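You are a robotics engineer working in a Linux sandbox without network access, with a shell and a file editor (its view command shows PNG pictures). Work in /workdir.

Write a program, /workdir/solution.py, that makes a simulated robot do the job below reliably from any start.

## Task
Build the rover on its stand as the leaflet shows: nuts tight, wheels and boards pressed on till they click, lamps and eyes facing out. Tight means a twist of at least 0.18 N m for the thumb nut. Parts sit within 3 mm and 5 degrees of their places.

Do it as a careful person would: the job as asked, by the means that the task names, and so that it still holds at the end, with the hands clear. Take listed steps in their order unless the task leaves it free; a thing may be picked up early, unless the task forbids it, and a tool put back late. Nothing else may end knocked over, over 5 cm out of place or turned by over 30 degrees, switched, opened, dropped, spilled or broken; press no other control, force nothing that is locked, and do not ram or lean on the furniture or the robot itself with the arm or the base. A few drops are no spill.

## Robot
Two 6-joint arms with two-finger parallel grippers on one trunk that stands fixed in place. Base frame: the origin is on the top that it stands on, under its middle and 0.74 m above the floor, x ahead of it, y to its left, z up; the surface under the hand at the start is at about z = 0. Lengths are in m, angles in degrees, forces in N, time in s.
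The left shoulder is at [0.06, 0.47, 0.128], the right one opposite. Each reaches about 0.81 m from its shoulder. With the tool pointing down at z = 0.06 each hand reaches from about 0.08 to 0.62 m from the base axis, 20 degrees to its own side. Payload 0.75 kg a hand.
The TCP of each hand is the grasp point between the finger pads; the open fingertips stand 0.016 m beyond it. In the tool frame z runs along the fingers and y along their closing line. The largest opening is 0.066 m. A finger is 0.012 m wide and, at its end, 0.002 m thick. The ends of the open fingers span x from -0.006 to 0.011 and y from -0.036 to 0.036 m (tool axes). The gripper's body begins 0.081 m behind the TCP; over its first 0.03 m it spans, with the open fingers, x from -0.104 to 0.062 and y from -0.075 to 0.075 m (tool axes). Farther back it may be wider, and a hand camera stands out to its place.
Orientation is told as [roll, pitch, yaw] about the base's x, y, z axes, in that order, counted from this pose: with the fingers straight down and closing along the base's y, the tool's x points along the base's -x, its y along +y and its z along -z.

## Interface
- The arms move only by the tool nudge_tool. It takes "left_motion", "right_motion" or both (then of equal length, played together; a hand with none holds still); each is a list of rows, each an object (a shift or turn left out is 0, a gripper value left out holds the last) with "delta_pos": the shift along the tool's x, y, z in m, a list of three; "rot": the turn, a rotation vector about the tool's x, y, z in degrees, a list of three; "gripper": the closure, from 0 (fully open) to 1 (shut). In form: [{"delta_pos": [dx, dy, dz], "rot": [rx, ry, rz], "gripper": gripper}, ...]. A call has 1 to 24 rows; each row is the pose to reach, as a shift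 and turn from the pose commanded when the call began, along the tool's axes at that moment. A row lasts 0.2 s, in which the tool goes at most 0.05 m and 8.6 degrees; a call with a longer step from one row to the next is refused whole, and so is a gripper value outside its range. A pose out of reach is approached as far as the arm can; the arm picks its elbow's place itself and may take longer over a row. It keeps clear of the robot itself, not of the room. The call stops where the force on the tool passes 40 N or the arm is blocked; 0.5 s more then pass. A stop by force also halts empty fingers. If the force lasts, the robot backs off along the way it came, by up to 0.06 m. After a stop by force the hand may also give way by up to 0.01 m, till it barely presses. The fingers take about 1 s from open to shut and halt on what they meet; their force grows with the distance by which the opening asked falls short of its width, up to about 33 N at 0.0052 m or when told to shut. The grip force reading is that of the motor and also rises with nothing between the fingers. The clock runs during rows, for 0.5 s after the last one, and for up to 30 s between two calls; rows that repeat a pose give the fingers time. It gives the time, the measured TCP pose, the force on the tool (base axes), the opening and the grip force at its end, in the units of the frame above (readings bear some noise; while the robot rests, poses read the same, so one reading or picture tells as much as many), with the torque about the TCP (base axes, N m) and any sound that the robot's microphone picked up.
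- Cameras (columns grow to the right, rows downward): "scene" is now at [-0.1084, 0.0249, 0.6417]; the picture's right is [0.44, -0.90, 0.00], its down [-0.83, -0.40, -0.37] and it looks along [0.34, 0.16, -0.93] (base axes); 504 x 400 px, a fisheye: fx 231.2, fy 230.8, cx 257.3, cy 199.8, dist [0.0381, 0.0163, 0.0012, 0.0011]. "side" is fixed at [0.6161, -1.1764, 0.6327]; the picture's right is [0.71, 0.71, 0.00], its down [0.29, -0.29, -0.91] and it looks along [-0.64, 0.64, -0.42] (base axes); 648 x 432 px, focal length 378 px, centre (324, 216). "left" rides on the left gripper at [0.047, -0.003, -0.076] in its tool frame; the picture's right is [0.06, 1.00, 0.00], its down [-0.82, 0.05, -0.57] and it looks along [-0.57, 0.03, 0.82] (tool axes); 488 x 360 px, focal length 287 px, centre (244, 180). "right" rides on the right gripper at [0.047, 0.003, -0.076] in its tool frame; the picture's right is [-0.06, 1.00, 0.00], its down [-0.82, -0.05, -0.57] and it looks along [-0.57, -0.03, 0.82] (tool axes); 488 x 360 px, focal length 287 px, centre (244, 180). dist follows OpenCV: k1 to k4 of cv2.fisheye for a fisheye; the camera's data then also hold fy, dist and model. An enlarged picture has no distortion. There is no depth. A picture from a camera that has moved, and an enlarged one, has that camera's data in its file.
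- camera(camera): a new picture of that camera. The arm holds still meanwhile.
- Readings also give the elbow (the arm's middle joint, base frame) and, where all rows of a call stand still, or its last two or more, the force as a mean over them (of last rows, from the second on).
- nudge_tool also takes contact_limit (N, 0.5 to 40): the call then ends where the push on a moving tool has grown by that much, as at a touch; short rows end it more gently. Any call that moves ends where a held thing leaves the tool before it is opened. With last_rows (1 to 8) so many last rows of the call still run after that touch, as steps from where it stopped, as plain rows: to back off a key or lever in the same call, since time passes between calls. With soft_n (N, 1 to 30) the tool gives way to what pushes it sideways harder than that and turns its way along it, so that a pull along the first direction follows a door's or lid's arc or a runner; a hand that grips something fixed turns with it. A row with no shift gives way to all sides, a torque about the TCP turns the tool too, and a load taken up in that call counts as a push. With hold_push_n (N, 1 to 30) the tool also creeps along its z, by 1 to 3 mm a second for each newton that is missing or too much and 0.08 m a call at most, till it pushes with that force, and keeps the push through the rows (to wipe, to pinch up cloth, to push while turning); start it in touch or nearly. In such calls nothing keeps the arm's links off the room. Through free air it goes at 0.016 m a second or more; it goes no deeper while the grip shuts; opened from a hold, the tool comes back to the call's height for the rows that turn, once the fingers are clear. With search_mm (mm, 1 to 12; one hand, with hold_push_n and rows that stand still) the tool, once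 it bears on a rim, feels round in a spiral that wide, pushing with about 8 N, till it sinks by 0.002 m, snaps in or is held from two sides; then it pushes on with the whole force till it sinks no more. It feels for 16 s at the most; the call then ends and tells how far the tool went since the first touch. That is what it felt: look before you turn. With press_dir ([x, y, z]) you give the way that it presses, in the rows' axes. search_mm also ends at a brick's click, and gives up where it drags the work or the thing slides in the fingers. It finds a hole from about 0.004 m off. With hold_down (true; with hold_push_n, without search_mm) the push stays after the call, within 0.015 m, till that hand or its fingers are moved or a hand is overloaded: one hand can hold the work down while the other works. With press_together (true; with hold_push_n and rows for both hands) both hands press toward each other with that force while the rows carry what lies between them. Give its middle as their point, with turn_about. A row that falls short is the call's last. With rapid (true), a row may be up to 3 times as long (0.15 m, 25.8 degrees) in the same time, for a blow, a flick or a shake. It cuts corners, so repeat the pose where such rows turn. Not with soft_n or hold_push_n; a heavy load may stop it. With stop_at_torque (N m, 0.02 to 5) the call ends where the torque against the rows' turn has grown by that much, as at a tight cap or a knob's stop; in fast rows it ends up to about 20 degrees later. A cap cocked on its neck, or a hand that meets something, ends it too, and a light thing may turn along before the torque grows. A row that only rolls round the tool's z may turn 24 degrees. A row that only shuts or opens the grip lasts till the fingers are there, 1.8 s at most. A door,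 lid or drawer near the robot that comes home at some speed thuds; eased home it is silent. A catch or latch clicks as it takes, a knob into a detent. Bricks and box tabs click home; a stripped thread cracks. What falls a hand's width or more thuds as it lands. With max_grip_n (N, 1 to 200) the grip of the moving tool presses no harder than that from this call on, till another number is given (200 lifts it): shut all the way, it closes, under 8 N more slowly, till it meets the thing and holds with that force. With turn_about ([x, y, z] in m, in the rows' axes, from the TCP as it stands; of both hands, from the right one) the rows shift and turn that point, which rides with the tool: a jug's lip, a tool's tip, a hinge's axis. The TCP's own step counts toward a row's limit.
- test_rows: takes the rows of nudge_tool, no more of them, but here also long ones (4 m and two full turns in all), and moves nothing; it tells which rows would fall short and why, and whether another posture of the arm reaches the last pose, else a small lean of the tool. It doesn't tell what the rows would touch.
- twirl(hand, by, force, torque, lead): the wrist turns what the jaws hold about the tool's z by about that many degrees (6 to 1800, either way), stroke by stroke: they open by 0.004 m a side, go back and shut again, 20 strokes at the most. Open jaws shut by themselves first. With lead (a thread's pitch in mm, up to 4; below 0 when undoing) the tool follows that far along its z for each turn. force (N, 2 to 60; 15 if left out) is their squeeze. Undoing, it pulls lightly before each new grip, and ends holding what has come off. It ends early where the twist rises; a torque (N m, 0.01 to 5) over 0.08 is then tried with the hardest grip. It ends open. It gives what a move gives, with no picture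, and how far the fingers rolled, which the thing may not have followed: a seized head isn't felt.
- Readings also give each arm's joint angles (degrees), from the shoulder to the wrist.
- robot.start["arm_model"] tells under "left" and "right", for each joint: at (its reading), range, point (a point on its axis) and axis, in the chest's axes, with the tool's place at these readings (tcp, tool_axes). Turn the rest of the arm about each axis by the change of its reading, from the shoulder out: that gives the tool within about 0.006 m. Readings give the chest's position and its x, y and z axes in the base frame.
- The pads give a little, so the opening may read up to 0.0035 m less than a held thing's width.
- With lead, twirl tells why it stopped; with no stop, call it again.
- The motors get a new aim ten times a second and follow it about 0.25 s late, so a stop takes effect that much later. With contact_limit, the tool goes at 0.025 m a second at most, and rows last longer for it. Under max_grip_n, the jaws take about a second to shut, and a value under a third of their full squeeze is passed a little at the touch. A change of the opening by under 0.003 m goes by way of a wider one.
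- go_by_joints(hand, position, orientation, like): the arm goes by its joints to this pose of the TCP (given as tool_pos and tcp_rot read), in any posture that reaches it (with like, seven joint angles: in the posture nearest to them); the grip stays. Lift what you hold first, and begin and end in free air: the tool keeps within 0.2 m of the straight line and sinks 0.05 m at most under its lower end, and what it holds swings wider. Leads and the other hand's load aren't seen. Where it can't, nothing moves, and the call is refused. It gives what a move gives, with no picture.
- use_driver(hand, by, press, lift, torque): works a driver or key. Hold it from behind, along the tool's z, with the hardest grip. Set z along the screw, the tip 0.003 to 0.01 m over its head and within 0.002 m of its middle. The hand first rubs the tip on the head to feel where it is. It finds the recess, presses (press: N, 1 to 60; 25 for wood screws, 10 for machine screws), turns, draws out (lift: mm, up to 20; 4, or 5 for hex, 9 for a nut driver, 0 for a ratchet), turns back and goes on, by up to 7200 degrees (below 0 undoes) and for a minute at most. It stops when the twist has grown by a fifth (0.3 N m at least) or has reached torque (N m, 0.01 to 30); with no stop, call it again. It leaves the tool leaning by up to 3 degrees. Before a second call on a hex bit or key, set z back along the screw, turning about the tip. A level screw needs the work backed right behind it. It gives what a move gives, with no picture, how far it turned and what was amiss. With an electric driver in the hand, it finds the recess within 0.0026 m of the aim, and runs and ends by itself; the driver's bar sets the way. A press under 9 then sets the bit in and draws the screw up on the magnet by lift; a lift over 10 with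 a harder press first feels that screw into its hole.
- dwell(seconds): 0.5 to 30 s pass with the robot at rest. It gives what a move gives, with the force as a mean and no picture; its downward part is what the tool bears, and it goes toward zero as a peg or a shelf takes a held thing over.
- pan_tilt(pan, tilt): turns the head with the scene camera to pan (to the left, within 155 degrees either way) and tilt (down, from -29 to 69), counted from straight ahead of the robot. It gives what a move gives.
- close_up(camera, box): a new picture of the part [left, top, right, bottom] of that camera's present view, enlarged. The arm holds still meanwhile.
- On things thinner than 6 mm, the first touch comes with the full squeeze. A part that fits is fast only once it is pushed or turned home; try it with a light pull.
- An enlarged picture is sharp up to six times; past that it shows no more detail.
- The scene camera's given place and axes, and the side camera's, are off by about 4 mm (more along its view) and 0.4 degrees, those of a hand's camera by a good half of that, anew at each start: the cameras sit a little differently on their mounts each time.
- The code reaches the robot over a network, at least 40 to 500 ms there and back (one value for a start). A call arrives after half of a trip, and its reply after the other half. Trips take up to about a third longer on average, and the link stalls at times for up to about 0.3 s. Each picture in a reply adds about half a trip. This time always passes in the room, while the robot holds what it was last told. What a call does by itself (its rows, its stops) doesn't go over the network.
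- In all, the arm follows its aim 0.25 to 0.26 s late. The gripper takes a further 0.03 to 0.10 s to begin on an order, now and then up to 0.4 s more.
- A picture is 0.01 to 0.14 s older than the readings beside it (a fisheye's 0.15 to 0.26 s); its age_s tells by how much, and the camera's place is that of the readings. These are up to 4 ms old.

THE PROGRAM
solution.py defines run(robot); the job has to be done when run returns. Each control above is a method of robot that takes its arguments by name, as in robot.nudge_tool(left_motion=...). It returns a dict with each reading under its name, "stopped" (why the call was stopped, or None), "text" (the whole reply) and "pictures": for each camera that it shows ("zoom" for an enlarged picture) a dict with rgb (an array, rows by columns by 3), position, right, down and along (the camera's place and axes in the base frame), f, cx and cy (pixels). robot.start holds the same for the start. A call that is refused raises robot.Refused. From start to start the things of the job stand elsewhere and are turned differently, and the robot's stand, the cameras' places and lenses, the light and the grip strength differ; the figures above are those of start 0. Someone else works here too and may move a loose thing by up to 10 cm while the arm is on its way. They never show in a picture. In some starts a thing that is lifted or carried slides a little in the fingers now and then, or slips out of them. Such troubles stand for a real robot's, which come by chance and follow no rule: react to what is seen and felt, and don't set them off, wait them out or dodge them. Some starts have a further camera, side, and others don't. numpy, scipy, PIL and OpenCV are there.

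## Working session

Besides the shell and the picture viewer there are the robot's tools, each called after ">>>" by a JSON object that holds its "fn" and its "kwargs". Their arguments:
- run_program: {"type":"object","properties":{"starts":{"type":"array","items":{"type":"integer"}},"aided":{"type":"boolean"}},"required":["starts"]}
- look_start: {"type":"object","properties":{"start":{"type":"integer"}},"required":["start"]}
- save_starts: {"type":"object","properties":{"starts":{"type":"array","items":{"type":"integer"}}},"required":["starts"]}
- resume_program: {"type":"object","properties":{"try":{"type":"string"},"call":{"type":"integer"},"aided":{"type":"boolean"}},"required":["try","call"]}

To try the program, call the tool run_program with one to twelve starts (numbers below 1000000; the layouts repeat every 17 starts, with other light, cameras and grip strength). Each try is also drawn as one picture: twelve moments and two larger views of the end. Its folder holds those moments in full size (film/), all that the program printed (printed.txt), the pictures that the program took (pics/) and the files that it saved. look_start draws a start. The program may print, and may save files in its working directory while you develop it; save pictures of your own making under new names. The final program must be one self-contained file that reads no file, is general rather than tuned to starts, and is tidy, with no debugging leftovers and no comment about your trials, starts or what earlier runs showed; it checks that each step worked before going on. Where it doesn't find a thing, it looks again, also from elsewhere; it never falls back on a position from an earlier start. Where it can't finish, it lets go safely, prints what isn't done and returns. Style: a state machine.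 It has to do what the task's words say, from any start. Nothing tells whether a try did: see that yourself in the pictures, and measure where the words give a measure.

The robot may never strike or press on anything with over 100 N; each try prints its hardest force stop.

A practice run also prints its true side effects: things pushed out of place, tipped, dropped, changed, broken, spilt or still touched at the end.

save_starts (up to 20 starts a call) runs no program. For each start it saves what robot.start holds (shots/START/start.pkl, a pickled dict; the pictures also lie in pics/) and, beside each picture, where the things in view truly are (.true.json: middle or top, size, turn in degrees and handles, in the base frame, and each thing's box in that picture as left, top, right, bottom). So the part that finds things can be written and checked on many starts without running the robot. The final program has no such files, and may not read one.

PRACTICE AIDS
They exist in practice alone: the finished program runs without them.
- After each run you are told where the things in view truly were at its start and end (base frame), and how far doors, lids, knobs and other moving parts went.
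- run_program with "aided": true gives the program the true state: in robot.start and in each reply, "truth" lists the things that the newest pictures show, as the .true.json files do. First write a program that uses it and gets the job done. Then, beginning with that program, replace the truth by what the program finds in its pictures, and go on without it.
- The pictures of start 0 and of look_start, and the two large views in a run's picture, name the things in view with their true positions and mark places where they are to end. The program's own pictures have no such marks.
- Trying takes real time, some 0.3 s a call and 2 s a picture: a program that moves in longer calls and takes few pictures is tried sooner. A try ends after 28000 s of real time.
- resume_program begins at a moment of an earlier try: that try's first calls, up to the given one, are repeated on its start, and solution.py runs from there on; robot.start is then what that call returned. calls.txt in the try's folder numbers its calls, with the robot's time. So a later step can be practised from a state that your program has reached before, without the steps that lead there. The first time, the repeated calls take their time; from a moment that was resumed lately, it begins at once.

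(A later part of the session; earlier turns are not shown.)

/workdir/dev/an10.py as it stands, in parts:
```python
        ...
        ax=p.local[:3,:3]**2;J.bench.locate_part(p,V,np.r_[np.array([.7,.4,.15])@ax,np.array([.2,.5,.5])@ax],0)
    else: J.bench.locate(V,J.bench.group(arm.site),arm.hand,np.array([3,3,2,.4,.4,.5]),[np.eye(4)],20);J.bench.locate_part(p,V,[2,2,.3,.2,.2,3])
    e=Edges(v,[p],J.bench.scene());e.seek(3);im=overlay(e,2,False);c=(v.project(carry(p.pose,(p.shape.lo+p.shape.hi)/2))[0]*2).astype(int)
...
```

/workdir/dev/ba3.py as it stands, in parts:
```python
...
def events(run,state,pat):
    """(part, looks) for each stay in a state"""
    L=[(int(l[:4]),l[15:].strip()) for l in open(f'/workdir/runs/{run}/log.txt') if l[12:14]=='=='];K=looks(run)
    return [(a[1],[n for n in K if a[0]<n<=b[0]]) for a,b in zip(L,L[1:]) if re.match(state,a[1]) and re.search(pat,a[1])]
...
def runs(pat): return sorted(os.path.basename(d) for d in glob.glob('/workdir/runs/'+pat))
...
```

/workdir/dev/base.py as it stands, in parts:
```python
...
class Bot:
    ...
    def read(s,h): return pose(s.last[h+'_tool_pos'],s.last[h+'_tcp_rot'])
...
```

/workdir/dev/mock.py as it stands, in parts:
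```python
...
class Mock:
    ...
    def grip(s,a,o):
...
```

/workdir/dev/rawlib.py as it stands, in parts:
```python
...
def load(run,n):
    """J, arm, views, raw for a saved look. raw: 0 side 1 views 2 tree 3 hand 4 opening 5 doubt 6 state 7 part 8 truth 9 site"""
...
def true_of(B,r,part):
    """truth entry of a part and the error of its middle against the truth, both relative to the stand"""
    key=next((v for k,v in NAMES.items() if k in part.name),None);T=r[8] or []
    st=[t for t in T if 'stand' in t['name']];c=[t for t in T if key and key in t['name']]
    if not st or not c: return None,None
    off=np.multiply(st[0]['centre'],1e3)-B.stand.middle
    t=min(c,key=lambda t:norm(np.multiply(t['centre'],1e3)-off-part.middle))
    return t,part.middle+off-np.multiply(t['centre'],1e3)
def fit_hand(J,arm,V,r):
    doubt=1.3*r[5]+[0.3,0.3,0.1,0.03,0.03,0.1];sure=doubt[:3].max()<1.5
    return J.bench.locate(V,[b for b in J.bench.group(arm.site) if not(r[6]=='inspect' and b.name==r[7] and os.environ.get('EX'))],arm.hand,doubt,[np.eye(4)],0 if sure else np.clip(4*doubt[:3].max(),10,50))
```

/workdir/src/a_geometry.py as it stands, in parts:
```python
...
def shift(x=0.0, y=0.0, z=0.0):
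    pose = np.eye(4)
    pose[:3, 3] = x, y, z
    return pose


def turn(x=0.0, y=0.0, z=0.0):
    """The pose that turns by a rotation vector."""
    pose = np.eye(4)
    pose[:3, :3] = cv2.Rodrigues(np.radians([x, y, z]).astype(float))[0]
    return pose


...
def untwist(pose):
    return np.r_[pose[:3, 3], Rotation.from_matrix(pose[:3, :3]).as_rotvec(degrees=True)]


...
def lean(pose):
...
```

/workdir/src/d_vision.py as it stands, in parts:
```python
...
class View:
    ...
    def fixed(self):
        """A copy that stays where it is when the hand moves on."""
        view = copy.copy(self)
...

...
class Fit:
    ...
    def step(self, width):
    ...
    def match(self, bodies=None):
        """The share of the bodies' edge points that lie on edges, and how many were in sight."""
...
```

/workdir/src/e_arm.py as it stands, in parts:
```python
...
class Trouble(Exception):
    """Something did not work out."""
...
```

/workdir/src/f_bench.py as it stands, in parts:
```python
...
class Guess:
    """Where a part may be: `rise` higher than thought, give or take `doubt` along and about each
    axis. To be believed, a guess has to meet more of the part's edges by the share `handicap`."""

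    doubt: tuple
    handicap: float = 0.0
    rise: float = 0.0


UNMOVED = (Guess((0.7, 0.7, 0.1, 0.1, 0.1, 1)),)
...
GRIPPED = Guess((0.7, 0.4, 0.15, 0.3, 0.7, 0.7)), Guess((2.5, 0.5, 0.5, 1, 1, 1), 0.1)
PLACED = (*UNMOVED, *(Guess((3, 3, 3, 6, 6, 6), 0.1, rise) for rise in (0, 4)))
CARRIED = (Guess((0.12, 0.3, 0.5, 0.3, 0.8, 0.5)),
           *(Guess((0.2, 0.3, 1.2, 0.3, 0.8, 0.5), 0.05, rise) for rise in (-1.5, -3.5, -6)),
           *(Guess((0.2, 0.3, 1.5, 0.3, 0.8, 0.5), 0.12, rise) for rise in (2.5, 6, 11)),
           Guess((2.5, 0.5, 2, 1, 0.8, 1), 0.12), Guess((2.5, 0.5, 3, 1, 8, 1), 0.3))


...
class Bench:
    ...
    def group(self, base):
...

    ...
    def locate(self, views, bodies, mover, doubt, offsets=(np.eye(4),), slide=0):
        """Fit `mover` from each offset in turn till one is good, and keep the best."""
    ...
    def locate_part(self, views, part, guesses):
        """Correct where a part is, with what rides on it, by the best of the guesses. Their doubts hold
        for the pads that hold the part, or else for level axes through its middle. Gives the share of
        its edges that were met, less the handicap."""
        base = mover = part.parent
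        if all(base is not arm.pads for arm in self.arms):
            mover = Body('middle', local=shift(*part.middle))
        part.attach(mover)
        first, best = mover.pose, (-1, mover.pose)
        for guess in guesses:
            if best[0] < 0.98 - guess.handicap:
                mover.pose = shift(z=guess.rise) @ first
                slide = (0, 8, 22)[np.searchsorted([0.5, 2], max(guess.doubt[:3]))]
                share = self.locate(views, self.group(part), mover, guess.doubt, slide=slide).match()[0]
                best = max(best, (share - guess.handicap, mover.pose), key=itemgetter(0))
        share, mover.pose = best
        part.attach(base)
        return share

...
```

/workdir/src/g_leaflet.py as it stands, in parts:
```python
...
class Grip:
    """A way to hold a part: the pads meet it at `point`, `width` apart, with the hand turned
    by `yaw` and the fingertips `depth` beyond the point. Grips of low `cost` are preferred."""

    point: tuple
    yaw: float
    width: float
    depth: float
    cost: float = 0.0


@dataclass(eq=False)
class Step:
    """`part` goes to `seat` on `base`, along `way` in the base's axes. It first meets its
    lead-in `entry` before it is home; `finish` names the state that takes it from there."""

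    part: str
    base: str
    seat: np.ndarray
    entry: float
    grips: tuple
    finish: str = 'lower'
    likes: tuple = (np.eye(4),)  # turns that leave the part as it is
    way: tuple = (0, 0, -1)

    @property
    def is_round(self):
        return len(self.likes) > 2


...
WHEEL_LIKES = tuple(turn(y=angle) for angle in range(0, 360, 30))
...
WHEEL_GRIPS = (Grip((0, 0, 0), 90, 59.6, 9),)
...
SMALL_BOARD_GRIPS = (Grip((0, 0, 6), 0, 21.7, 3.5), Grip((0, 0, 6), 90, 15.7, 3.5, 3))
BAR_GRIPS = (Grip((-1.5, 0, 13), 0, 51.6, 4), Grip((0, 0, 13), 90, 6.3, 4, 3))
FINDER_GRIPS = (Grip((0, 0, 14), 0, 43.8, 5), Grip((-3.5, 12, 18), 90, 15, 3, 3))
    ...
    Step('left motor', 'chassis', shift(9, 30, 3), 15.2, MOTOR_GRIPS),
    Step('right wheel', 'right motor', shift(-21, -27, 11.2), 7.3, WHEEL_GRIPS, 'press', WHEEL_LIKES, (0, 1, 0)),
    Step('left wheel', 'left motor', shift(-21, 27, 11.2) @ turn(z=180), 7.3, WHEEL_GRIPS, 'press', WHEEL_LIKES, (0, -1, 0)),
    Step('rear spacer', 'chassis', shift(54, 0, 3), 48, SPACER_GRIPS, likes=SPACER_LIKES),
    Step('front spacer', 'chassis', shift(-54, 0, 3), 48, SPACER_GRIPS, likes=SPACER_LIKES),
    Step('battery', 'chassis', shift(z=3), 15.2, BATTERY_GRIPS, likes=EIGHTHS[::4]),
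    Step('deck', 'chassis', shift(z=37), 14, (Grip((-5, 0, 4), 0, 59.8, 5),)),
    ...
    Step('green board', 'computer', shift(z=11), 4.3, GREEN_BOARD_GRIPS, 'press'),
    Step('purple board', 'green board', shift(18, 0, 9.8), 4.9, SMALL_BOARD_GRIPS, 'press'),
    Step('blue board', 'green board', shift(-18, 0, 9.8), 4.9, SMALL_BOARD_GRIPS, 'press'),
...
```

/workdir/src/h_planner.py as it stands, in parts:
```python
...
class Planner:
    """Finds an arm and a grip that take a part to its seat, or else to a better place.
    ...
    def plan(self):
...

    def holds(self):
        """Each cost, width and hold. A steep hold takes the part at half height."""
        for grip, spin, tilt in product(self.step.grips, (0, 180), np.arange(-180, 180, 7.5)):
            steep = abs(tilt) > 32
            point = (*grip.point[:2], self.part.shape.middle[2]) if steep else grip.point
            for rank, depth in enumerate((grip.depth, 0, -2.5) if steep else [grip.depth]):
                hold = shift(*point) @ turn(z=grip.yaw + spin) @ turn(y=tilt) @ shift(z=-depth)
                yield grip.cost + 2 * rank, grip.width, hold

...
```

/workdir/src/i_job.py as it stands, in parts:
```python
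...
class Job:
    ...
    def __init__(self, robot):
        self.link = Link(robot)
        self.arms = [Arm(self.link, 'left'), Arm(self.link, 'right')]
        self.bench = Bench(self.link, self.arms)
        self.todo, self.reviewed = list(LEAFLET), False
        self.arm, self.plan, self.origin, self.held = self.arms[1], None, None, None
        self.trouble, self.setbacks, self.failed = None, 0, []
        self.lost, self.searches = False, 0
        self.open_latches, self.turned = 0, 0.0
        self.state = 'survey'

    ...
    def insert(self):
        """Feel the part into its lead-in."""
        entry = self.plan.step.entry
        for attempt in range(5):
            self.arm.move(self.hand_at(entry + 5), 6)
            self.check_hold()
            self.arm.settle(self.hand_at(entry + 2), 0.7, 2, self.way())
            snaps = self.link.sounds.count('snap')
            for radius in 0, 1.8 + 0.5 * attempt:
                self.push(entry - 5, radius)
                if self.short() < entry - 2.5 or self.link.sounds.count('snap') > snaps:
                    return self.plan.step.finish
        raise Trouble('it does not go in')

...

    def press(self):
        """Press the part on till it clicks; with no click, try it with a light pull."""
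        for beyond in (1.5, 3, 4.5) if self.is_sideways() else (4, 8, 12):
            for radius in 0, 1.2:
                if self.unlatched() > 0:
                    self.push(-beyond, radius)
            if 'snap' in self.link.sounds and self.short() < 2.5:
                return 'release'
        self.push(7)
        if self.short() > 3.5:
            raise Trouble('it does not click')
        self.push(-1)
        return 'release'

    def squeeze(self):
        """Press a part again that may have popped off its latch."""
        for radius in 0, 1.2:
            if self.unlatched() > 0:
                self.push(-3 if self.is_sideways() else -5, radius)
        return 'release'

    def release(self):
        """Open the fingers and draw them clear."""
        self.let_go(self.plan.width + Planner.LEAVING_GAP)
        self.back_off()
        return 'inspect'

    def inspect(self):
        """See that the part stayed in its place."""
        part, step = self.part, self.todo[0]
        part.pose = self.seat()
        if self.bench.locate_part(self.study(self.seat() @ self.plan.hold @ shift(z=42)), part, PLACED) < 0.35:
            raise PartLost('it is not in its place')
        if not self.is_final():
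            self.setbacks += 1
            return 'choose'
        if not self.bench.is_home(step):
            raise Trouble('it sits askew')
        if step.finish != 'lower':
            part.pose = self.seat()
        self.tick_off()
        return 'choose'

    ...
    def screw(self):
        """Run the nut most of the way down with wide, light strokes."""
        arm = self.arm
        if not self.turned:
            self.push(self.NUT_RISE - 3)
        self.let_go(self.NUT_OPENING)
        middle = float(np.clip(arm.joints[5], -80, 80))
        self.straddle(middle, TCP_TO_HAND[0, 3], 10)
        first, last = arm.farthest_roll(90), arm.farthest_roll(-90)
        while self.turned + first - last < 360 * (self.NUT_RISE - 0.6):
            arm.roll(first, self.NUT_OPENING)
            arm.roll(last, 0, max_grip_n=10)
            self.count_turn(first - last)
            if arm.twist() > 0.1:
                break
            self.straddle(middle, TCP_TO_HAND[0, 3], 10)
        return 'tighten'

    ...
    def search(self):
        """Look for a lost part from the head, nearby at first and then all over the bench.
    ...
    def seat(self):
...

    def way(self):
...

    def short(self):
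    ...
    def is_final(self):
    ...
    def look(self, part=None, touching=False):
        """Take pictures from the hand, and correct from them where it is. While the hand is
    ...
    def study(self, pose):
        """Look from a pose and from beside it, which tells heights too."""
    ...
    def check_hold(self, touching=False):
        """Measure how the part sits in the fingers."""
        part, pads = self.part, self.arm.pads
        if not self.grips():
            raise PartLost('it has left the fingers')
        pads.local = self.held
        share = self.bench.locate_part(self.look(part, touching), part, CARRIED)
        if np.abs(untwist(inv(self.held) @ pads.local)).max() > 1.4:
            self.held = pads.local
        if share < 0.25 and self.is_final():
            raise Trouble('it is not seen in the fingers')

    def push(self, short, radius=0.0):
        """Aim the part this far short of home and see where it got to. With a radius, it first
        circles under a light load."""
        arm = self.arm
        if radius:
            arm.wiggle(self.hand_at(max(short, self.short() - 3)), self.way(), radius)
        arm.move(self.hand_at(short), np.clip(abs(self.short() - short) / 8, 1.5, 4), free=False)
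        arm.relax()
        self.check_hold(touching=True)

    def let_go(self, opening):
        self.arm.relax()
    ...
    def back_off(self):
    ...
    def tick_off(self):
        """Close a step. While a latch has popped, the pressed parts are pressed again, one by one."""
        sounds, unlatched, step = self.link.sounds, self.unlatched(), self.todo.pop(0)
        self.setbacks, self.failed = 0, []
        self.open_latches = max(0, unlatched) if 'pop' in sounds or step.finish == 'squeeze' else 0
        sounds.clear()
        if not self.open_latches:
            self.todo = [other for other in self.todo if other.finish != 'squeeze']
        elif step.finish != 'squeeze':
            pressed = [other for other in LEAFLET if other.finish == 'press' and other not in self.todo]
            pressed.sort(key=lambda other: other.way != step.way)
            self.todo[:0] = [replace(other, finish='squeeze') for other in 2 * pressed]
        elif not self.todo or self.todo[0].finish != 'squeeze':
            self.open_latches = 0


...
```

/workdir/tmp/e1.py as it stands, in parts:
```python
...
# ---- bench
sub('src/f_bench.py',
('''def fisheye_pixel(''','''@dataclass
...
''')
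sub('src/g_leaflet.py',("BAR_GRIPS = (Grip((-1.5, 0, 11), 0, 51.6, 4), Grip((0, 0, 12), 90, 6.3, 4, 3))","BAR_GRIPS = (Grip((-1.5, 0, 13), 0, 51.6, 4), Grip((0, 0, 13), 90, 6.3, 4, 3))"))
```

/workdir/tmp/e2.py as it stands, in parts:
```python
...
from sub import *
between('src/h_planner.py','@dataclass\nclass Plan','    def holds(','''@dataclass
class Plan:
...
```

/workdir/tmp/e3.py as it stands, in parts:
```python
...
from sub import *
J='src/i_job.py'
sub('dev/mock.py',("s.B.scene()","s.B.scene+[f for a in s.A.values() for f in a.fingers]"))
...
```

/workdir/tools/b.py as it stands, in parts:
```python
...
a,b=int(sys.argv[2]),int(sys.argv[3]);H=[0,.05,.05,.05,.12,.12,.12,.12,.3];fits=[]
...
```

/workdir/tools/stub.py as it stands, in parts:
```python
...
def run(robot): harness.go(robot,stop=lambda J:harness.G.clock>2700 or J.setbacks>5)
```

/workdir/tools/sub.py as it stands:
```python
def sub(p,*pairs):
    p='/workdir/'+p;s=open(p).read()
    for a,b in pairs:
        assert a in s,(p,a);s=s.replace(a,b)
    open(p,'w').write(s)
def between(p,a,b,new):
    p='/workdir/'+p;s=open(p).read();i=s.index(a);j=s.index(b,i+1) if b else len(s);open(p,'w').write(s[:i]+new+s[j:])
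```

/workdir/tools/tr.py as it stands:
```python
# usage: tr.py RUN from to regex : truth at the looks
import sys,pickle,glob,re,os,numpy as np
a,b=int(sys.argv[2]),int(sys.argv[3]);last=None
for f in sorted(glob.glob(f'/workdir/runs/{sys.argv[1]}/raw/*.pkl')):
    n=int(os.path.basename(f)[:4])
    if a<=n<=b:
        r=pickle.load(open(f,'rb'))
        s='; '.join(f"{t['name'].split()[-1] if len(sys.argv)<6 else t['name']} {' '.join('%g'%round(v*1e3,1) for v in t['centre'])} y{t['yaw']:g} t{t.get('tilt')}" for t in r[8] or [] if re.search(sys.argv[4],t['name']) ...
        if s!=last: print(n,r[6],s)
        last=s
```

```bash
cd /workdir && python3 - <<'E'
import sys;sys.path.insert(0,'tools')
from sub import *
sub('dev/rawlib.py',("J.bench.locate(V,[b for b in J.bench.group(arm.site) if not(r[6]=='inspect' and b.name==r[7] and os.environ.get('EX'))],","J.bench.locate(V,J.bench.group(arm.site),"))
sub('src/f_bench.py',
('''    """Where a part may be: `rise` higher than thought, give or take `doubt` along and about each
    axis. To be believed, a guess has to meet more of the part's edges by the share `handicap`."""''',
'''    """Where a part may be: `rise` higher than thought and turned by `nod` about y, give or take `doubt` along
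    and about each axis. To be believed, a guess has to meet more of the part's edges by the share `handicap`."""'''),
("    rise: float = 0.0\n","    rise: float = 0.0\n    nod: float = 0.0\n"),
("mover.pose = shift(z=guess.rise) @ first\n","mover.pose = shift(z=guess.rise) @ first @ turn(y=guess.nod)\n"))
E
cat > tmp/h1.py <<'E'
import sys;sys.path.insert(0,'/workdir/dev')
from ba3 import *
GS=[*CARRIED,*(Guess((1.5,.5,1.5,1,7,1),.3,0,n) for n in(-16,16))]
def one(run):
    o=[]
    for name,ns in events(run,'bring|insert',sys.argv[1]):
        if not ns: continue
        n=ns[-1] if name.startswith('bring') else ns[0]
        J,arm,V,r=load(run,n);B=J.bench;P=B.named[r[7]]
        if P.parent is not arm.pads: continue
        fit_hand(J,arm,V,r);p0=arm.pads.local;res=[];t,e=true_of(B,r,P)
        for g in GS:
            arm.pads.local=p0;s=B.locate_part(V,P,[g])+g.handicap;e=true_of(B,r,P)[1];res.append((s,untwist(inv(p0)@arm.pads.local),lean(P.pose),e))
        o.append((f'{run[9:]}/{n} {P.name}',t and t['tilt'],res))
    return o
from multiprocessing import Pool
with Pool(2) as P: O=sum(P.map(one,runs('023_*'),1),[])
pickle.dump(O,open('tmp/h1.pkl','wb'))
for nm,t,res in O:
    a=max(range(8),key=lambda i:res[i][0]-GS[i].handicap);b=max(range(8,len(GS)),key=lambda i:res[i][0]);d=res[b][0]-res[a][0]+GS[a].handicap
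    if (d>.11 and abs(res[b][1][4])>2.5) or a or (t and 2<t<80): print(' '.join(f'{nm} t{t} g0 {res[0][0]:.2f} L{res[0][2]:.0f} | g{a} {res[a][0]:.2f} {res[a][1][[0,2,4]].round(1) if a else ""} | nod {res[b][0]:.2f} {res[b][1][[0,2,4]].round(1)}'.split()))
E
time python3 tmp/h1.py ''
```

```text
10/1140 right light bar t0 g0 0.47 L0 | g2 0.54 [ 0.1 -2.7 -0.1] | nod 0.53 [-0.5 0.1 -1.3]
10/1183 right light bar t1 g0 0.67 L0 | g0 0.67 | nod 0.92 [-0.1 -0.6 9.2]
10/1221 right light bar t21 g0 0.65 L0 | g0 0.65 | nod 0.77 [ -0.8 0.4 -15.7]
10/1224 right light bar t22 g0 0.30 L1 | g2 0.71 [ 1.2 1.1 -0.5] | nod 0.74 [-1.2 2.9 -9.1]
10/1303 right light bar t17 g0 0.51 L20 | g0 0.51 | nod 0.57 [ 1.4 2.3 17.8]
10/1306 right light bar t16 g0 0.46 L21 | g0 0.46 | nod 0.56 [ 1.5 2.3 18.5]
10/1359 right light bar t1 g0 0.65 L1 | g3 0.73 [ 3.6 -6.4 0.5] | nod 0.84 [ 1.2 -1.6 5. ]
10/1362 right light bar t1 g0 0.74 L1 | g3 0.80 [ 3.6 -6.5 0.6] | nod 0.85 [ 0.4 -0.3 3.6]
10/1407 right light bar t0 g0 0.70 L1 | g0 0.70 | nod 0.91 [-0.7 0.4 10.6]
11/1185 right light bar t0 g0 0.36 L0 | g3 0.54 [ 0.1 -5. -0.2] | nod 0.48 [ -1.8 -0.3 -16.9]
11/1228 right light bar t1 g0 0.67 L0 | g0 0.67 | nod 0.85 [-0.9 0.2 12.5]
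11/1317 range finder t4 g0 0.76 L1 | g0 0.76 | nod 0.76 [-1.6 0.4 14.1]
11/1320 range finder t4 g0 0.71 L0 | g0 0.71 | nod 0.69 [-0.9 -0.8 6.7]
12/286 rear spacer t3 g0 0.80 L3 | g0 0.80 | nod 0.82 [-0.3 0.4 -0.5]
12/1430 left light bar t12 g0 0.73 L1 | g0 0.73 | nod 0.87 [-0.3 0.4 10.6]
12/1433 left light bar t13 g0 0.59 L1 | g0 0.59 | nod 0.91 [-1.6 3.3 11.6]
12/1630 right light bar t4 g0 0.97 L2 | g0 0.97 | nod 0.97 [ 0.4 -0.9 3.1]
12/1673 range finder t1 g0 0.72 L0 | g0 0.72 | nod 0.87 [ 0.6 -0.3 -4.8]
12/1676 range finder t1 g0 0.66 L0 | g0 0.66 | nod 0.83 [ 0.7 -0.4 -6.6]
16/37 chassis t3 g0 0.89 L3 | g0 0.89 | nod 0.87 [-0.4 -1. 2.5]
4/124 left motor t90 g0 0.62 L0 | g2 0.68 [-0. -1.3 0.3] | nod 0.62 [-0.2 0.2 0.2]
4/1129 right light bar t0 g0 0.43 L0 | g2 0.49 [ 0.1 -2.5 -0.1] | nod 0.49 [ -1. 0. -16.2]
4/1168 right light bar t1 g0 0.80 L0 | g7 0.92 [-1. 2.3 -0.8] | nod 0.92 [-1.1 2.5 -1.3]
4/1171 right light bar t0 g0 0.61 L0 | g0 0.61 | nod 0.86 [-0.6 -0.4 10.9]
4/1210 right light bar t17 g0 0.64 L0 | g0 0.64 | nod 0.65 [ -1. 0.7 -15.1]
4/1213 right light bar t17 g0 0.62 L1 | g0 0.62 | nod 0.72 [ 0.3 -0.1 2.7]
4/1293 range finder t3 g0 0.64 L1 | g2 0.69 [ 0.1 -2. -0.3] | nod 0.73 [ 0.9 -1.8 2. ]
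4/1296 range finder t3 g0 0.70 L0 | g0 0.70 | nod 0.71 [ 0.5 -1.5 -2.2]
5/978 left light bar t21 g0 0.66 L1 | g0 0.66 | nod 0.68 [ -1.1 0.3 -18. ]
5/981 left light bar t21 g0 0.20 L0 | g6 0.61 [-2.8 10.6 0.2] | nod 0.69 [ -1.8 3.7 -10.5]
5/1115 right light bar t0 g0 0.46 L0 | g2 0.53 [ 0. -2.6 -0.1] | nod 0.49 [-0.4 0.5 0.3]
7/400 rear nut t0 g0 0.69 L0 | g1 0.75 [ 0.1 -0.8 0.1] | nod 0.77 [-0.2 -0.3 1.8]
7/1007 left light bar t15 g0 0.67 L0 | g0 0.67 | nod 0.90 [-0.2 2.2 15.7]
7/1010 left light bar t15 g0 0.53 L0 | g0 0.53 | nod 0.91 [-0.3 2.2 15.3]
8/268 rear spacer t0 g0 0.78 L0 | g1 0.84 [-0.1 -0.8 0.4] | nod 0.82 [-0.3 -0.3 0.2]
8/1517 right light bar t0 g0 0.45 L0 | g1 0.55 [-0.1 -1.6 0.2] | nod 0.51 [ 0.5 -0.3 11.9]
8/1644 range finder t3 g0 0.74 L1 | g0 0.74 | nod 0.79 [ 1.6 -0.7 2.3]
8/1647 range finder t3 g0 0.71 L0 | g0 0.71 | nod 0.75 [ 1.4 -0.4 2.5]
9/1072 right light bar t0 g0 0.44 L0 | g3 0.52 [ 0.1 -5.1 -0.2] | nod 0.49 [-0.5 0.2 -0.1]
real	2m58.015s
user	5m26.828s
sys	0m2.749s
```

```bash
cd /workdir && for s in 4 5 7 8 9 10 11 12 16; do echo -n "$s: "; grep -E "== approach (left light|right light|range)" runs/023_start$s/log.txt | sed -E 's/.*approach //; s/left light bar/LB/; s/right light bar/RB/; s/range finder/F/; s/ yaw//; s/ tilt 0//; s/ lower//; s/ w 51.6//' | tr '\n' ';'; echo; done; python3 tools/b.py 023_start11 1000 1012
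```

```text
4: LB r 5>-60;RB r 95>-0 w 6.3 [ 110. -240. 4.];RB r 90>-60;RB r -60>-60 tilt 15;F r -85>-60 w 15;F r 30>30 w 43.8;RB r -60>-60;RB r -59>-60;RB r 32>0 tilt 135 w 6.3 [179. 60. 26.];
5: LB r -179>78;LB l 78>78 tilt 15;RB r -89>-0 w 6.3 [ 110. -240. 4.];RB r 90>78;F r 91>78 w 15;
7: LB r -178>81;LB l 74>81 tilt 52;RB r 92>-0 w 6.3 [ 110. -240. 4.];RB r 90>-0 [ 110. -240. 4.];RB r -180>81;F r 92>81 w 15;
8: LB r -2>-76;RB r 88>-0 w 6.3 [ 110. -240. 4.];RB r 90>-76;F r 88>104 w 15;F r -76>-76 w 15;
9: LB r 177>78;RB r -93>-0 w 6.3 [ 110. -240. 4.];RB r 90>78;F r 87>78 w 15;
10: LB r -0>-71;RB r 90>-0 w 6.3 [ 110. -240. 4.];RB r 90>-71;RB r -71>-71 tilt 15;RB r -74>0 tilt 38 [ 230. -120. -0.];RB r -1>-71 tilt 15;
11: LB r -6>-71;RB r 174>-71 tilt 30;RB r 85>-0 w 6.3 [ 110. -240. 4.];RB r 90>-71;F r 84>109 w 15;F r -71>-71 tilt 8 w 15;
12: LB r 177>85;LB l 79>85 tilt 45;RB r 87>-0 w 6.3 [ 110. -240. 4.];RB r -90>85;RB r 85>85;F r 87>85 w 15;
16: LB r 172>78;RB r -8>78 tilt 23;F r 82>78 w 15;
1001 == approach right light bar r yaw 174>-71 tilt 30 w 51.6 lower
1003 mv z50 [.7 -.3 .5] F [-2 2 3]
1005 right hand [.1 -1.5 .6 -.1 -.1 0] m.84/248
1005 m.88/210 d[0 0 -.1 0 0 .2] 
1005 == take right light bar 
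1006 mv z25 [.2 .5 1.4] F [0 0 4]
1007 right hand [0 -.1 .1 -.1 -.1 -.1] m.60/118
1007 m.64/94 d[0 0 0 0 0 .1] 
1008 >> right hand out of reach, approached as far as the arm can: row 4 (row 4: the arm would meet the robot's body; short by .004 m and .0 degrees)
1008 !! trouble Stopped out of reach
1008 == retreat right light bar 
1010 grip 66.0 -> 66.2 .0
1011 mv z40 [-.4 1.1 -.4] F [0 2 -6]
```

View /workdir/runs/023_start11/film.png

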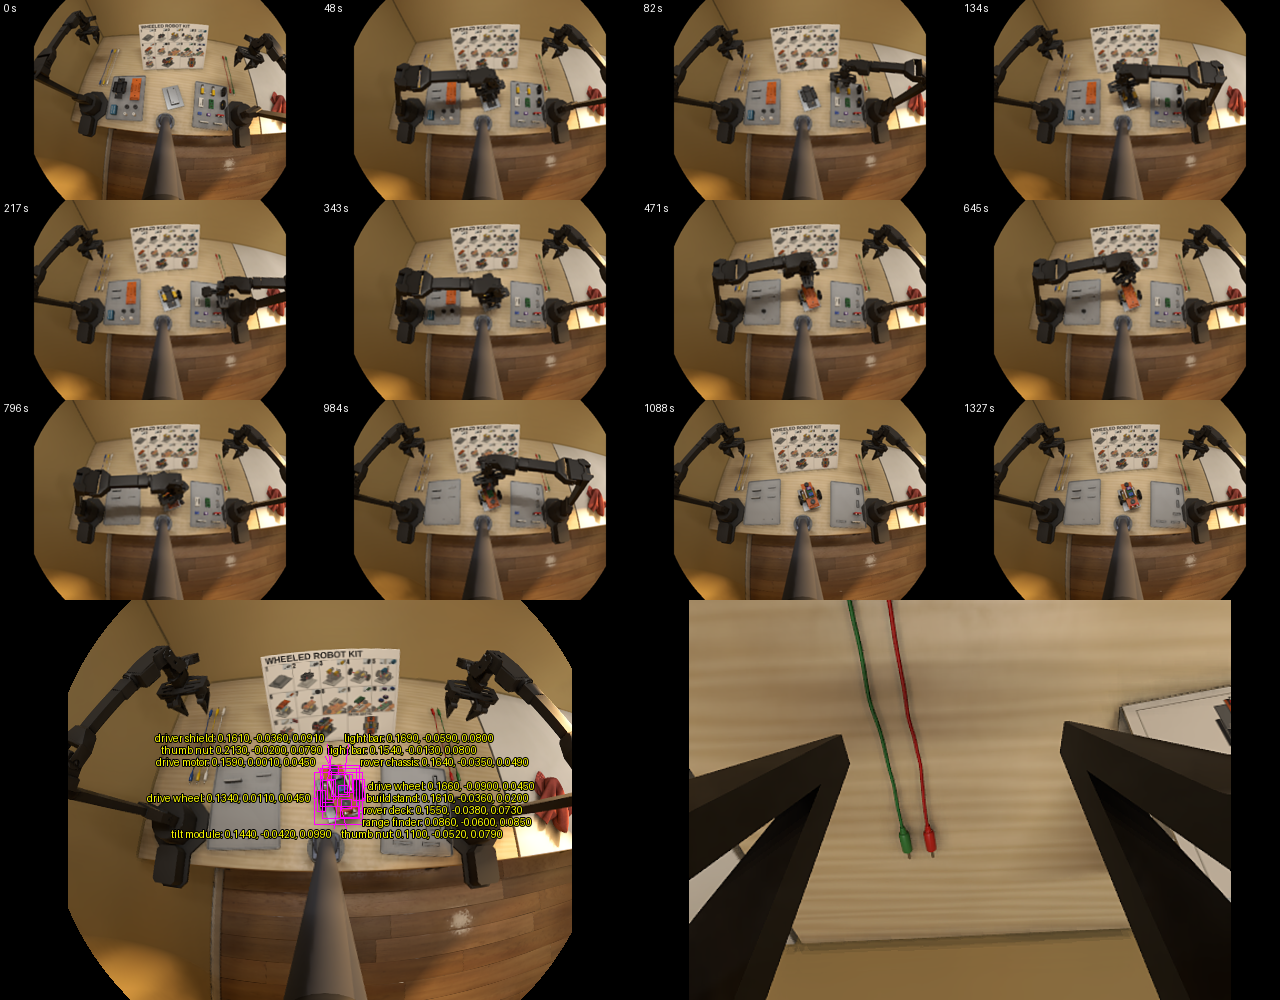

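```bash
cd /workdir && cat > tools/snd.py <<'E'
import sys,glob,re
for d in sorted(glob.glob('/workdir/runs/'+sys.argv[1]),key=lambda d:int(d.split('start')[1])):
    o='';cur=''
    for l in open(d+'/log.txt'):
        m=re.match(r' *(\d+) +\d+ == approach (.*) [lr] yaw.* (\w+)$',l.rstrip())
        if m: cur=f' | {m[1]} {m[2][:7]}'+('*' if m[3]=='squeeze' else '')+':';o,cur=(o+cur,'') if m[3] in('press','squeeze') else (o,cur)
        h=re.search(r'heard: ([^|]*)',l)
        if h: o+=cur+' '+''.join(w.strip()[0] for w in h[1].split(','));cur=''
    print(d.split('start')[-1],o)
E
python3 tools/snd.py '023_*'; python3 tools/b.py 023_start8 915 950;  python3 tools/tr.py 023_start8 920 950 'computer|shield|module|chassis'
```

```text
1  | 186 right w: s | 232 left wh: s
4  | 149 right w: s | 204 left wh: s | 858 compute: s | 896 green b: s | 930 purple : s | 962 blue bo: s | 1411 right l: p
5  | 150 right w: s | 191 left wh: s | 776 compute: s | 810 green b: s | 844 purple : s | 881 blue bo: s | 962 left li: p s
7  | 148 right w: s | 194 left wh: s | 810 compute: s | 848 green b: s | 881 purple : s | 916 blue bo: s
8  | 152 right w: s | 203 left wh: s | 843 compute: s | 881 green b: s | 915 purple : spp s p p | 956 compute*: s | 985 green b*: p | 1015 purple *: p s p | 1045 right w*: | 1077 left wh*: | 1106 compute*: | 1130 compute*: s s | 1160 green b*: p | 1189 purple *: ps | 1221 right w*: | 1253 left wh*: | 1285 blue bo: s | 1340 blue bo: s
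9  | 148 right w: s | 193 left wh: s | 771 compute: s | 807 green b: s | 839 purple : spp s p s | 880 compute*: s | 907 blue bo: s
10  | 149 right w: s | 190 left wh: s | 780 compute: s | 813 green b: sp | 855 compute*: s | 881 purple : sp p s p | 923 compute*: s s | 953 blue bo: p s | 1002 compute*: s | 1205 right l: p
11  | 149 right w: s | 207 left wh: s | 808 compute: s | 845 green b: s | 880 purple : s | 912 blue bo: s
12  | 175 right w: s | 222 left wh: s | 866 compute: s | 908 green b: sp | 951 compute*: s | 972 purple : s p p p s | 1014 compute*: s | 1043 green b*: | 1073 purple *: p p s | 1104 right w*: | 1134 left wh*: | 1163 compute*: s | 1195 green b*: | 1224 purple *: pp s p | 1255 right w*: | 1285 left wh*: | 1318 blue bo: ss
16  | 147 right w: s | 189 left wh: s | 769 compute: s | 807 green b: sp | 848 compute*: s | 870 purple : s | 906 blue bo: s
915 == approach purple board r yaw -2>15 tilt 0 w 21.7 press
916 mv z48 [-.7 .5 .6] F [-1 0 4]
918 m.91/226 d[0 0 0 0 0 0] 
918 == take purple board 
919 mv z22 [.1 0 .1] F [0 -1 4]
920 m.96/86 d[0 0 0 0 0 0] 
921 mv z7 [-.2 .1 .6] F [0 0 4]
922 grip 0 -> 21.4 32.5
924 m.81/256 h[0 0 .2 0 -.7 -.1] 
925 mv z22 [.4 -.7 -.4] F [0 2 -7]
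925 == bring purple board 
926 mv z122 [-1.9 1.5 -.4] F [-4 -12 -3]
928 m.77/244 s[-1.8 1.7 27.5 0 -.1 -.3] h[.1 0 .1 0 -1 -.1] 
928 == insert purple board 
929 mv z104 [-2 .9 -1.5] F [0 2 4]
931 m.78/256 s[-2.1 .6 8.4 -.1 .1 -.2] h[0 0 .1 0 -1 -.1] 
932 mv z101 [-.5 0 -.7] F [-1 -2 2]
933 >> heard: snap, pop, pop
933 mv z94 [0 .1 .8] F [0 -2 8]
934 >> heard: snap
936 m.82/256 s[0 .1 1.1 .2 .1 .1] h[0 0 .2 0 -.9 -.1] 
936 == press purple board 
937 >> heard: pop
937 mv z90 [.1 .7 4.9] F [1 6 13]
940 m.84/256 s[.1 .4 1.1 .4 -.3 .2] h[0 0 .2 0 -1 -.1] 
941 wiggle 1.2 F [-2 -6 -3]
942 mv z90 [.1 1.1 5] F [-1 -1 13]
943 >> heard: pop
945 m.83/256 s[.1 .6 1.2 .4 -.3 .4] h[0 0 .2 0 -1 -.1] 
945 == release purple board 
947 grip 28.7 -> 28.4 .1
948 mv z121 [-.2 -.2 -1.9] F [1 2 -6]
948 == inspect purple board 
950 mv z136 [1.4 -.5 -.6] F [1 3 -5]
920 take chassis 198 1 49 y-76 t0; module 195 0 80 y-76 t0
940 press chassis 198 1 49 y-76 t0; module 195 1 80 y-76 t0
945 press chassis 199 2 49 y-76 t0; module 195 1 80 y-76 t0
```

```bash
cd /workdir && cat > tmp/sn.py <<'E'
import sys,glob,re,collections
C=collections.defaultdict(list)
for d in sorted(glob.glob('/workdir/runs/02[23]_*')):
    L=open(d+'/log.txt').read().split('\n');st=''
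    for i,l in enumerate(L):
        m=re.match(r' *\d+ +\d+ == (\w+) (\w+)',l)
        if m:
            st=m[2]+' '+m[1]
            if m[1]=='approach': sq=l.strip().endswith('squeeze')
        if not re.match('computer|green|purple|blue',st) or not re.search('insert|press|squeeze|take',st): continue
        a=re.match(r' *\d+ +\d+ (move|wiggle|grip)',l);h=re.search(r'heard: ([^|]*)',l);snd=lambda l:''.join(w.strip()[0] for w in re.search(r'heard: ([^|]*)',l)[1].split(',')) if 'heard' in l else ''
        if not a: continue
        s=snd(L[i-1]);after=snd(L[i+1]) if 'fit#' in L[i+2] else ''
        if a[1]=='grip' and sq: C[st+' grip'].append(s or '-')
        elif a[1]=='wiggle': C[st+' wiggle'].append(s or '-')
        elif a[1]=='move' and 'take' not in st:
            miss=[float(v) for v in re.search(r'miss \[(.*?)\]',l)[1].split()];F=re.search(r'F \[(.*?)\]',l)[1].split()[2].rstrip('.')
            z=next((float(re.search(r'seat \[(.*?)\]',x)[1].split()[2]) for x in L[i+1:i+4] if '| seat' in x),None)
            if s or (z is not None and z<5): C[st].append(f'{s or "-"}{"/"+after if after else ""}(z{z} o{miss[2]} F{F})')
for k in sorted(C): print(k+':',*C[k])
E
python3 tmp/sn.py
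```

```text
blue insert: p(z5.2 o5.2 F15) -(z2.9 o1.1 F4) -(z2.9 o-0.1 F3) -(z2.4 o-1.9 F0) -(z2.4 o-0.4 F4) -(z2.6 o-0.3 F4) -(z2.6 o-0.3 F4) -(z2.9 o-1.0 F3) -(z2.9 o-0.2 F4) -(z1.3 o1.4 F4) s(z0.8 o0.6 F5) s(z0.7 o0.6 F4) s(z1.0 o1.0 F7) s(z1.2 o1.3 F5) ss(z1.3 o1.2 F6) s(z1.1 o0.9 F5) s(z1.3 o1.4 F5) s(z0.7 o0.8 F4) s(z0.2 o0.2 F4) s(z6.0 o5.6 F13) -(z3.1 o0.6 F4) -(z3.1 o0.3 F4) -/s(z1.3 o1.9 F6) s(z1.2 o1.2 F11)
blue insert wiggle: - - - - - - - - -
blue press: s(z0.4 o4.3 F15) -(z0.8 o4.7 F11) -(z0.9 o4.6 F13)
blue press wiggle: -
computer insert: -(z1.6 o-0.7 F4) -(z1.6 o0.8 F5) s(z0.4 o-0.2 F4) -(z4.4 o-0.5 F-0) -(z4.4 o2.9 F13) s(z1.1 o0.3 F7) -(z2.0 o-1.3 F3) -(z2.0 o1.3 F6) s(z1.2 o0.9 F5) -(z2.2 o-1.4 F2) -(z2.2 o1.6 F6) -(z2.1 o-0.2 F-2) -(z2.1 o1.0 F5) -(z2.1 o-0.1 F-5) -(z2.1 o1.4 F4) -(z2.1 o-0.4 F-1) -(z2.1 o1.3 F4) s(z0.7 o-0.1 F4) -(z1.8 o-0.3 F-5) -(z1.8 o0.9 F5) -(z1.9 o1.2 F-4) -(z1.9 o1.1 F6) s(z0.9 o0.7 F3)
computer insert wiggle: -
computer press: s(z0.6 o4.3 F15) s(z1.1 o5.0 F16) s(z1.3 o5.3 F16) s(z1.0 o4.9 F16) s(z1.0 o4.8 F15) s(z1.0 o5.1 F12) s(z1.0 o5.0 F16) s(z0.9 o4.9 F14)
computer squeeze: s(zNone o4.9 F14) s(zNone o5.0 F15) s(zNone o5.8 F16) s(zNone o4.9 F8)
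computer squeeze wiggle: s - - - -
computer take grip: s - s s s s - s s - s -
green insert: s(z0.6 o1.0 F9) s(z0.1 o0.6 F9) s(z0.7 o1.1 F11) s(z1.1 o1.4 F8) sp(z0.8 o1.5 F8) s(z1.3 o1.9 F6) sp(z0.8 o1.3 F7) sp(z0.4 o0.4 F6) s(z1.0 o1.6 F9) s(z0.7 o1.6 F5) s(z0.3 o0.6 F4) s(z0.8 o1.7 F5) s(z1.5 o2.0 F11)
green press: -(z0.6 o4.6 F9) -(z0.7 o4.5 F9) -(z0.9 o4.6 F15) -(z0.9 o4.9 F14) -(z0.6 o4.3 F10) -(z0.6 o4.6 F10)
green press wiggle: - - -
green squeeze wiggle: - - p -
green take grip: - - - -
purple insert: s(z0.8 o0.9 F10) s(z0.6 o0.7 F8) s(z1.0 o1.1 F8) s(z0.8 o0.9 F7) sp(z0.8 o0.8 F8) s(z1.0 o1.8 F4) s/p(z1.2 o1.2 F8) s(z0.9 o0.8 F6) s(z1.2 o1.3 F7) s(z1.1 o1.0 F2) s(z0.6 o0.8 F4) spp/s(z1.1 o0.8 F8) spp/s(z1.0 o0.9 F11)
purple press: p(z0.7 o4.5 F7) p(z0.8 o4.6 F13) p(z1.2 o4.9 F17) p/s(z1.2 o5.0 F14) p(z1.1 o4.9 F13) -/p(z1.2 o5.0 F13) p/s(z1.1 o4.6 F15) -(z1.0 o4.8 F11)
purple press wiggle: s - - -
purple squeeze: p(z0.2 o5.0 F16) p/s(z0.2 o5.0 F12) pp/s(z0.3 o4.6 F16) p(z0.3 o4.9 F16) p(z0.3 o4.9 F11) p(z0.4 o5.0 F9) ps(z0.3 o5.0 F13) -(z0.2 o5.1 F8)
purple squeeze wiggle: - - s -
purple take grip: - - - -
```

```bash
cd /workdir
python3 - <<'E'
import sys;sys.path.insert(0,'tools')
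from sub import *
sub('src/g_leaflet.py',
("""Grips of low `cost` are preferred.\"\"\"""","""Grips of low `cost` are preferred;
    `back_cost` is added when the hand is turned half round, so that its camera sees the other side.\"\"\""""),
("    cost: float = 0.0\n","    cost: float = 0.0\n    back_cost: float = 0.0\n"),
("    way: tuple = (0, 0, -1)\n","    way: tuple = (0, 0, -1)\n    presses: tuple = (4, 8, 12)  # how far beyond home the hand aims, which sets the force\n"),
("BAR_GRIPS = (Grip((-1.5, 0, 13), 0, 51.6, 4),","BAR_GRIPS = (Grip((-1.5, 0, 13), 0, 51.6, 4, back_cost=1.5),"),
("""    Step('right wheel', 'right motor', shift(-21, -27, 11.2), 7.3, WHEEL_GRIPS, 'press', WHEEL_LIKES, (0, 1, 0)),
    Step('left wheel', 'left motor', shift(-21, 27, 11.2) @ turn(z=180), 7.3, WHEEL_GRIPS, 'press', WHEEL_LIKES, (0, -1, 0)),
""","""    Step('right wheel', 'right motor', shift(-21, -27, 11.2), 7.3, WHEEL_GRIPS, 'press',
         WHEEL_LIKES, (0, 1, 0), (1.5, 3, 4.5)),
    Step('left wheel', 'left motor', shift(-21, 27, 11.2) @ turn(z=180), 7.3, WHEEL_GRIPS, 'press',
         WHEEL_LIKES, (0, -1, 0), (1.5, 3, 4.5)),
"""),
("SMALL_BOARD_GRIPS, 'press')","SMALL_BOARD_GRIPS, 'press', presses=(0.7, 3, 7))"))
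sub('src/h_planner.py',("yield grip.cost + 2 * rank, grip.width, hold","yield grip.cost + grip.back_cost * bool(spin) + 2 * rank, grip.width, hold"))
sub('src/f_bench.py',
("PLACED = (*UNMOVED, *(Guess((3, 3, 3, 6, 6, 6), 0.1, rise) for rise in (0, 4)))\n",
 "SEATED = (*UNMOVED, *(Guess((3, 3, 3, 6, 6, 6), 0.13, rise) for rise in (0, 4)))\nPERCHED = (*UNMOVED, *(Guess((3, 3, 3, 6, 6, 6), 0.03, rise) for rise in (0, 4)))\n"),
("Guess((2.5, 0.5, 2, 1, 0.8, 1), 0.12), Guess((2.5, 0.5, 3, 1, 8, 1), 0.3))","Guess((2.5, 0.5, 2, 1, 0.8, 1), 0.12),\n           *(Guess((2, 0.5, 2, 1, 8, 1), 0.3, nod=nod) for nod in (-12, 12)))"))
sub('src/i_job.py',
("""            snaps = self.link.sounds.count('snap')
""",""),
("""                self.push(entry - 5, radius)
                if self.short() < entry - 2.5 or self.link.sounds.count('snap') > snaps:
""","""                self.push(max(entry - 5, 0.5), radius)
                if self.clicked or self.short() < entry - 2.5:
"""),
("self.open_latches, self.turned = 0, 0.0","self.clicked, self.went_home, self.open_latches, self.turned = False, False, 0, 0.0"),
("""        arm = self.arm
        if radius:
""","""        arm, heard = self.arm, len(self.link.sounds)
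        if radius:
"""),
("""        self.check_hold(touching=True)
""","""        self.check_hold(touching=True)
        self.clicked = 'snap' in self.link.sounds[heard:] and self.short() < 3.5
"""),
("self.look(part, touching), part, CARRIED)","self.look(part, touching), part, CARRIED if self.is_final() else CARRIED[:1])"),
("""        self.let_go(self.plan.width + Planner.LEAVING_GAP)
        self.back_off()
        return 'inspect'
""","""        rest = dot((self.seat() @ self.plan.hold - self.arm.hand.pose)[:3, 3], self.way())
        self.went_home = self.plan.step.finish != 'lower' or max(rest, self.short()) < 2
        self.let_go(self.plan.width + Planner.LEAVING_GAP)
        self.back_off()
        return 'inspect'
"""),
("""        if self.bench.locate_part(self.study(self.seat() @ self.plan.hold @ shift(z=42)), part, PLACED) < 0.35:
""","""        views = self.study(self.seat() @ self.plan.hold @ shift(z=42))
        if self.bench.locate_part(views, part, SEATED if self.went_home else PERCHED) < 0.33:
"""),
("""            pressed.sort(key=lambda other: other.way != step.way)
            self.todo[:0] = [replace(other, finish='squeeze') for other in 2 * pressed]
""","""            pressed = [other for other in pressed if other.way[2] == pressed[-1].way[2]]
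            self.todo[:0] = [replace(other, finish='squeeze') for other in pressed + pressed[-2::-1]]
"""),
("While a latch has popped, the pressed parts are pressed again, one by one.","While a latch has popped, the wheels or the boards are pressed again, up and down the stack."))
between('src/i_job.py','    def press(self)','    def release','''    def press(self):
        """Press the part on, ever harder, till it clicks; with no click, try it with a light pull."""
        for beyond, radius in product(self.plan.step.presses, (0, 1.2)):
            if not self.clicked:
                self.push(-beyond, radius)
        if not self.clicked:
            self.push(5)
            if self.short() > 2.5 and 'pop' not in self.link.sounds:
                raise Trouble('it does not click')
            self.push(-1)
        return 'release'

    def squeeze(self):
        """Press a part again that may have popped off its latch."""
        for beyond, radius in (self.plan.step.presses[0], 0), (1.5 * self.plan.step.presses[0], 1.2):
            if 'snap' not in self.link.sounds:
                self.push(-beyond, radius)
        return 'release'

''')
E
python3 tools/b.py 023_start1 660 790 'roll|mv z' | cut -c1-170; grep -E "^ *(71[5-9]|72[01]) " runs/023_start1/log.txt | grep -E 'roll|move' | cut -c1-150
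```

```text
661 grip 32.2 -> 31.9 .0
662 == inspect rear nut 
669 m.85/203 s[.2 0 0 0 0 0] 
669 == choose front nut 
671 == approach front nut l yaw -9>4 tilt 0 w 25.2 screw
674 m.80/113 d[.1 0 0 0 0 -.4] 
674 == take front nut 
676 m.87/43 d[-.1 0 0 0 0 0] 
678 grip 0 -> 24.4 29.5
680 m.84/85 h[-.7 .1 .1 0 .2 0] 
681 == bring front nut 
684 m.92/85 s[1.1 -.4 31.2 .1 0 .1] h[-.6 .1 .1 0 .3 0] 
684 == insert front nut 
687 m.91/84 s[.4 -1 16 .2 .1 .2] h[-.7 0 .1 0 .3 0] 
692 m.84/84 s[.3 .2 6.3 -.1 .1 0] h[-.7 0 .1 0 .3 0] 
692 == screw front nut 
696 m.85/84 s[.4 .1 6.2 -.3 .1 -.1] h[-.7 0 .2 0 .3 0] 
698 grip 34.0 -> 34.6 .0
721 >> left hand out of reach, approached as far as the arm can: row 9 (row 9: the arm would meet the robot's body; short by .0 m and 21.0 degrees)
721 !! trouble Stopped out of reach
721 == retreat front nut 
723 grip 29.099999999999998 -> 29.4 .1
732 refind stand [123 40.4 0] 4.1
732 == choose front nut 
734 == acquaint front nut 
738 == choose front nut 
740 == approach front nut l yaw 4>4 tilt 0 w 25.2 screw
743 m.81/112 s[0 .1 4.7 0 0 0] 
743 == take front nut 
745 m.92/43 s[.1 .2 4.7 0 0 0] 
748 grip 0 -> 24.4 29.4
750 m.83/84 s[.1 .1 4.7 .2 .2 -.4] h[-1 0 .1 0 .1 0] 
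750 == screw front nut 
752 grip 34.0 -> 34.1 .0
769 >> left hand out of reach, approached as far as the arm can: row 2 (row 2: the arm would meet the robot's body; short by .0 m and 8.0 degrees)
769 !! trouble Stopped out of reach
769 == retreat front nut 
771 grip 39.9 -> 39.9 .0
780 refind stand [122.8 40.5 0] 4.2
780 == choose front nut 
784 == acquaint front nut 
786 right hand [1.5 0 -.5 -.6 .1 .8] m.86/383
788 == choose front nut 
790 == approach front nut r yaw 4>4 tilt 0 w 25.2 screw
 716    765 roll 170.3 lag 0.42 axis [ 0.3 0.4 10.3] T 0.01 -0.08 34.5
 717    768 roll -8.9 lag -0.41 axis [-0.8 0.4 10.1] T 0.02 -0.02 23.2
 718    770 roll 79.7 lag 0.32 axis [-0.2 -0.2 10.1] T 0.0 -0.08 34.6
 720    772 roll 170.3 lag 0.43 axis [ 0.5 2. 10. ] T -0.02 -0.1 34.6
 721    775 roll 12.4 lag 0.0 axis [-0.7 1.2 9.9] T 0.05 -0.03 23.1
```

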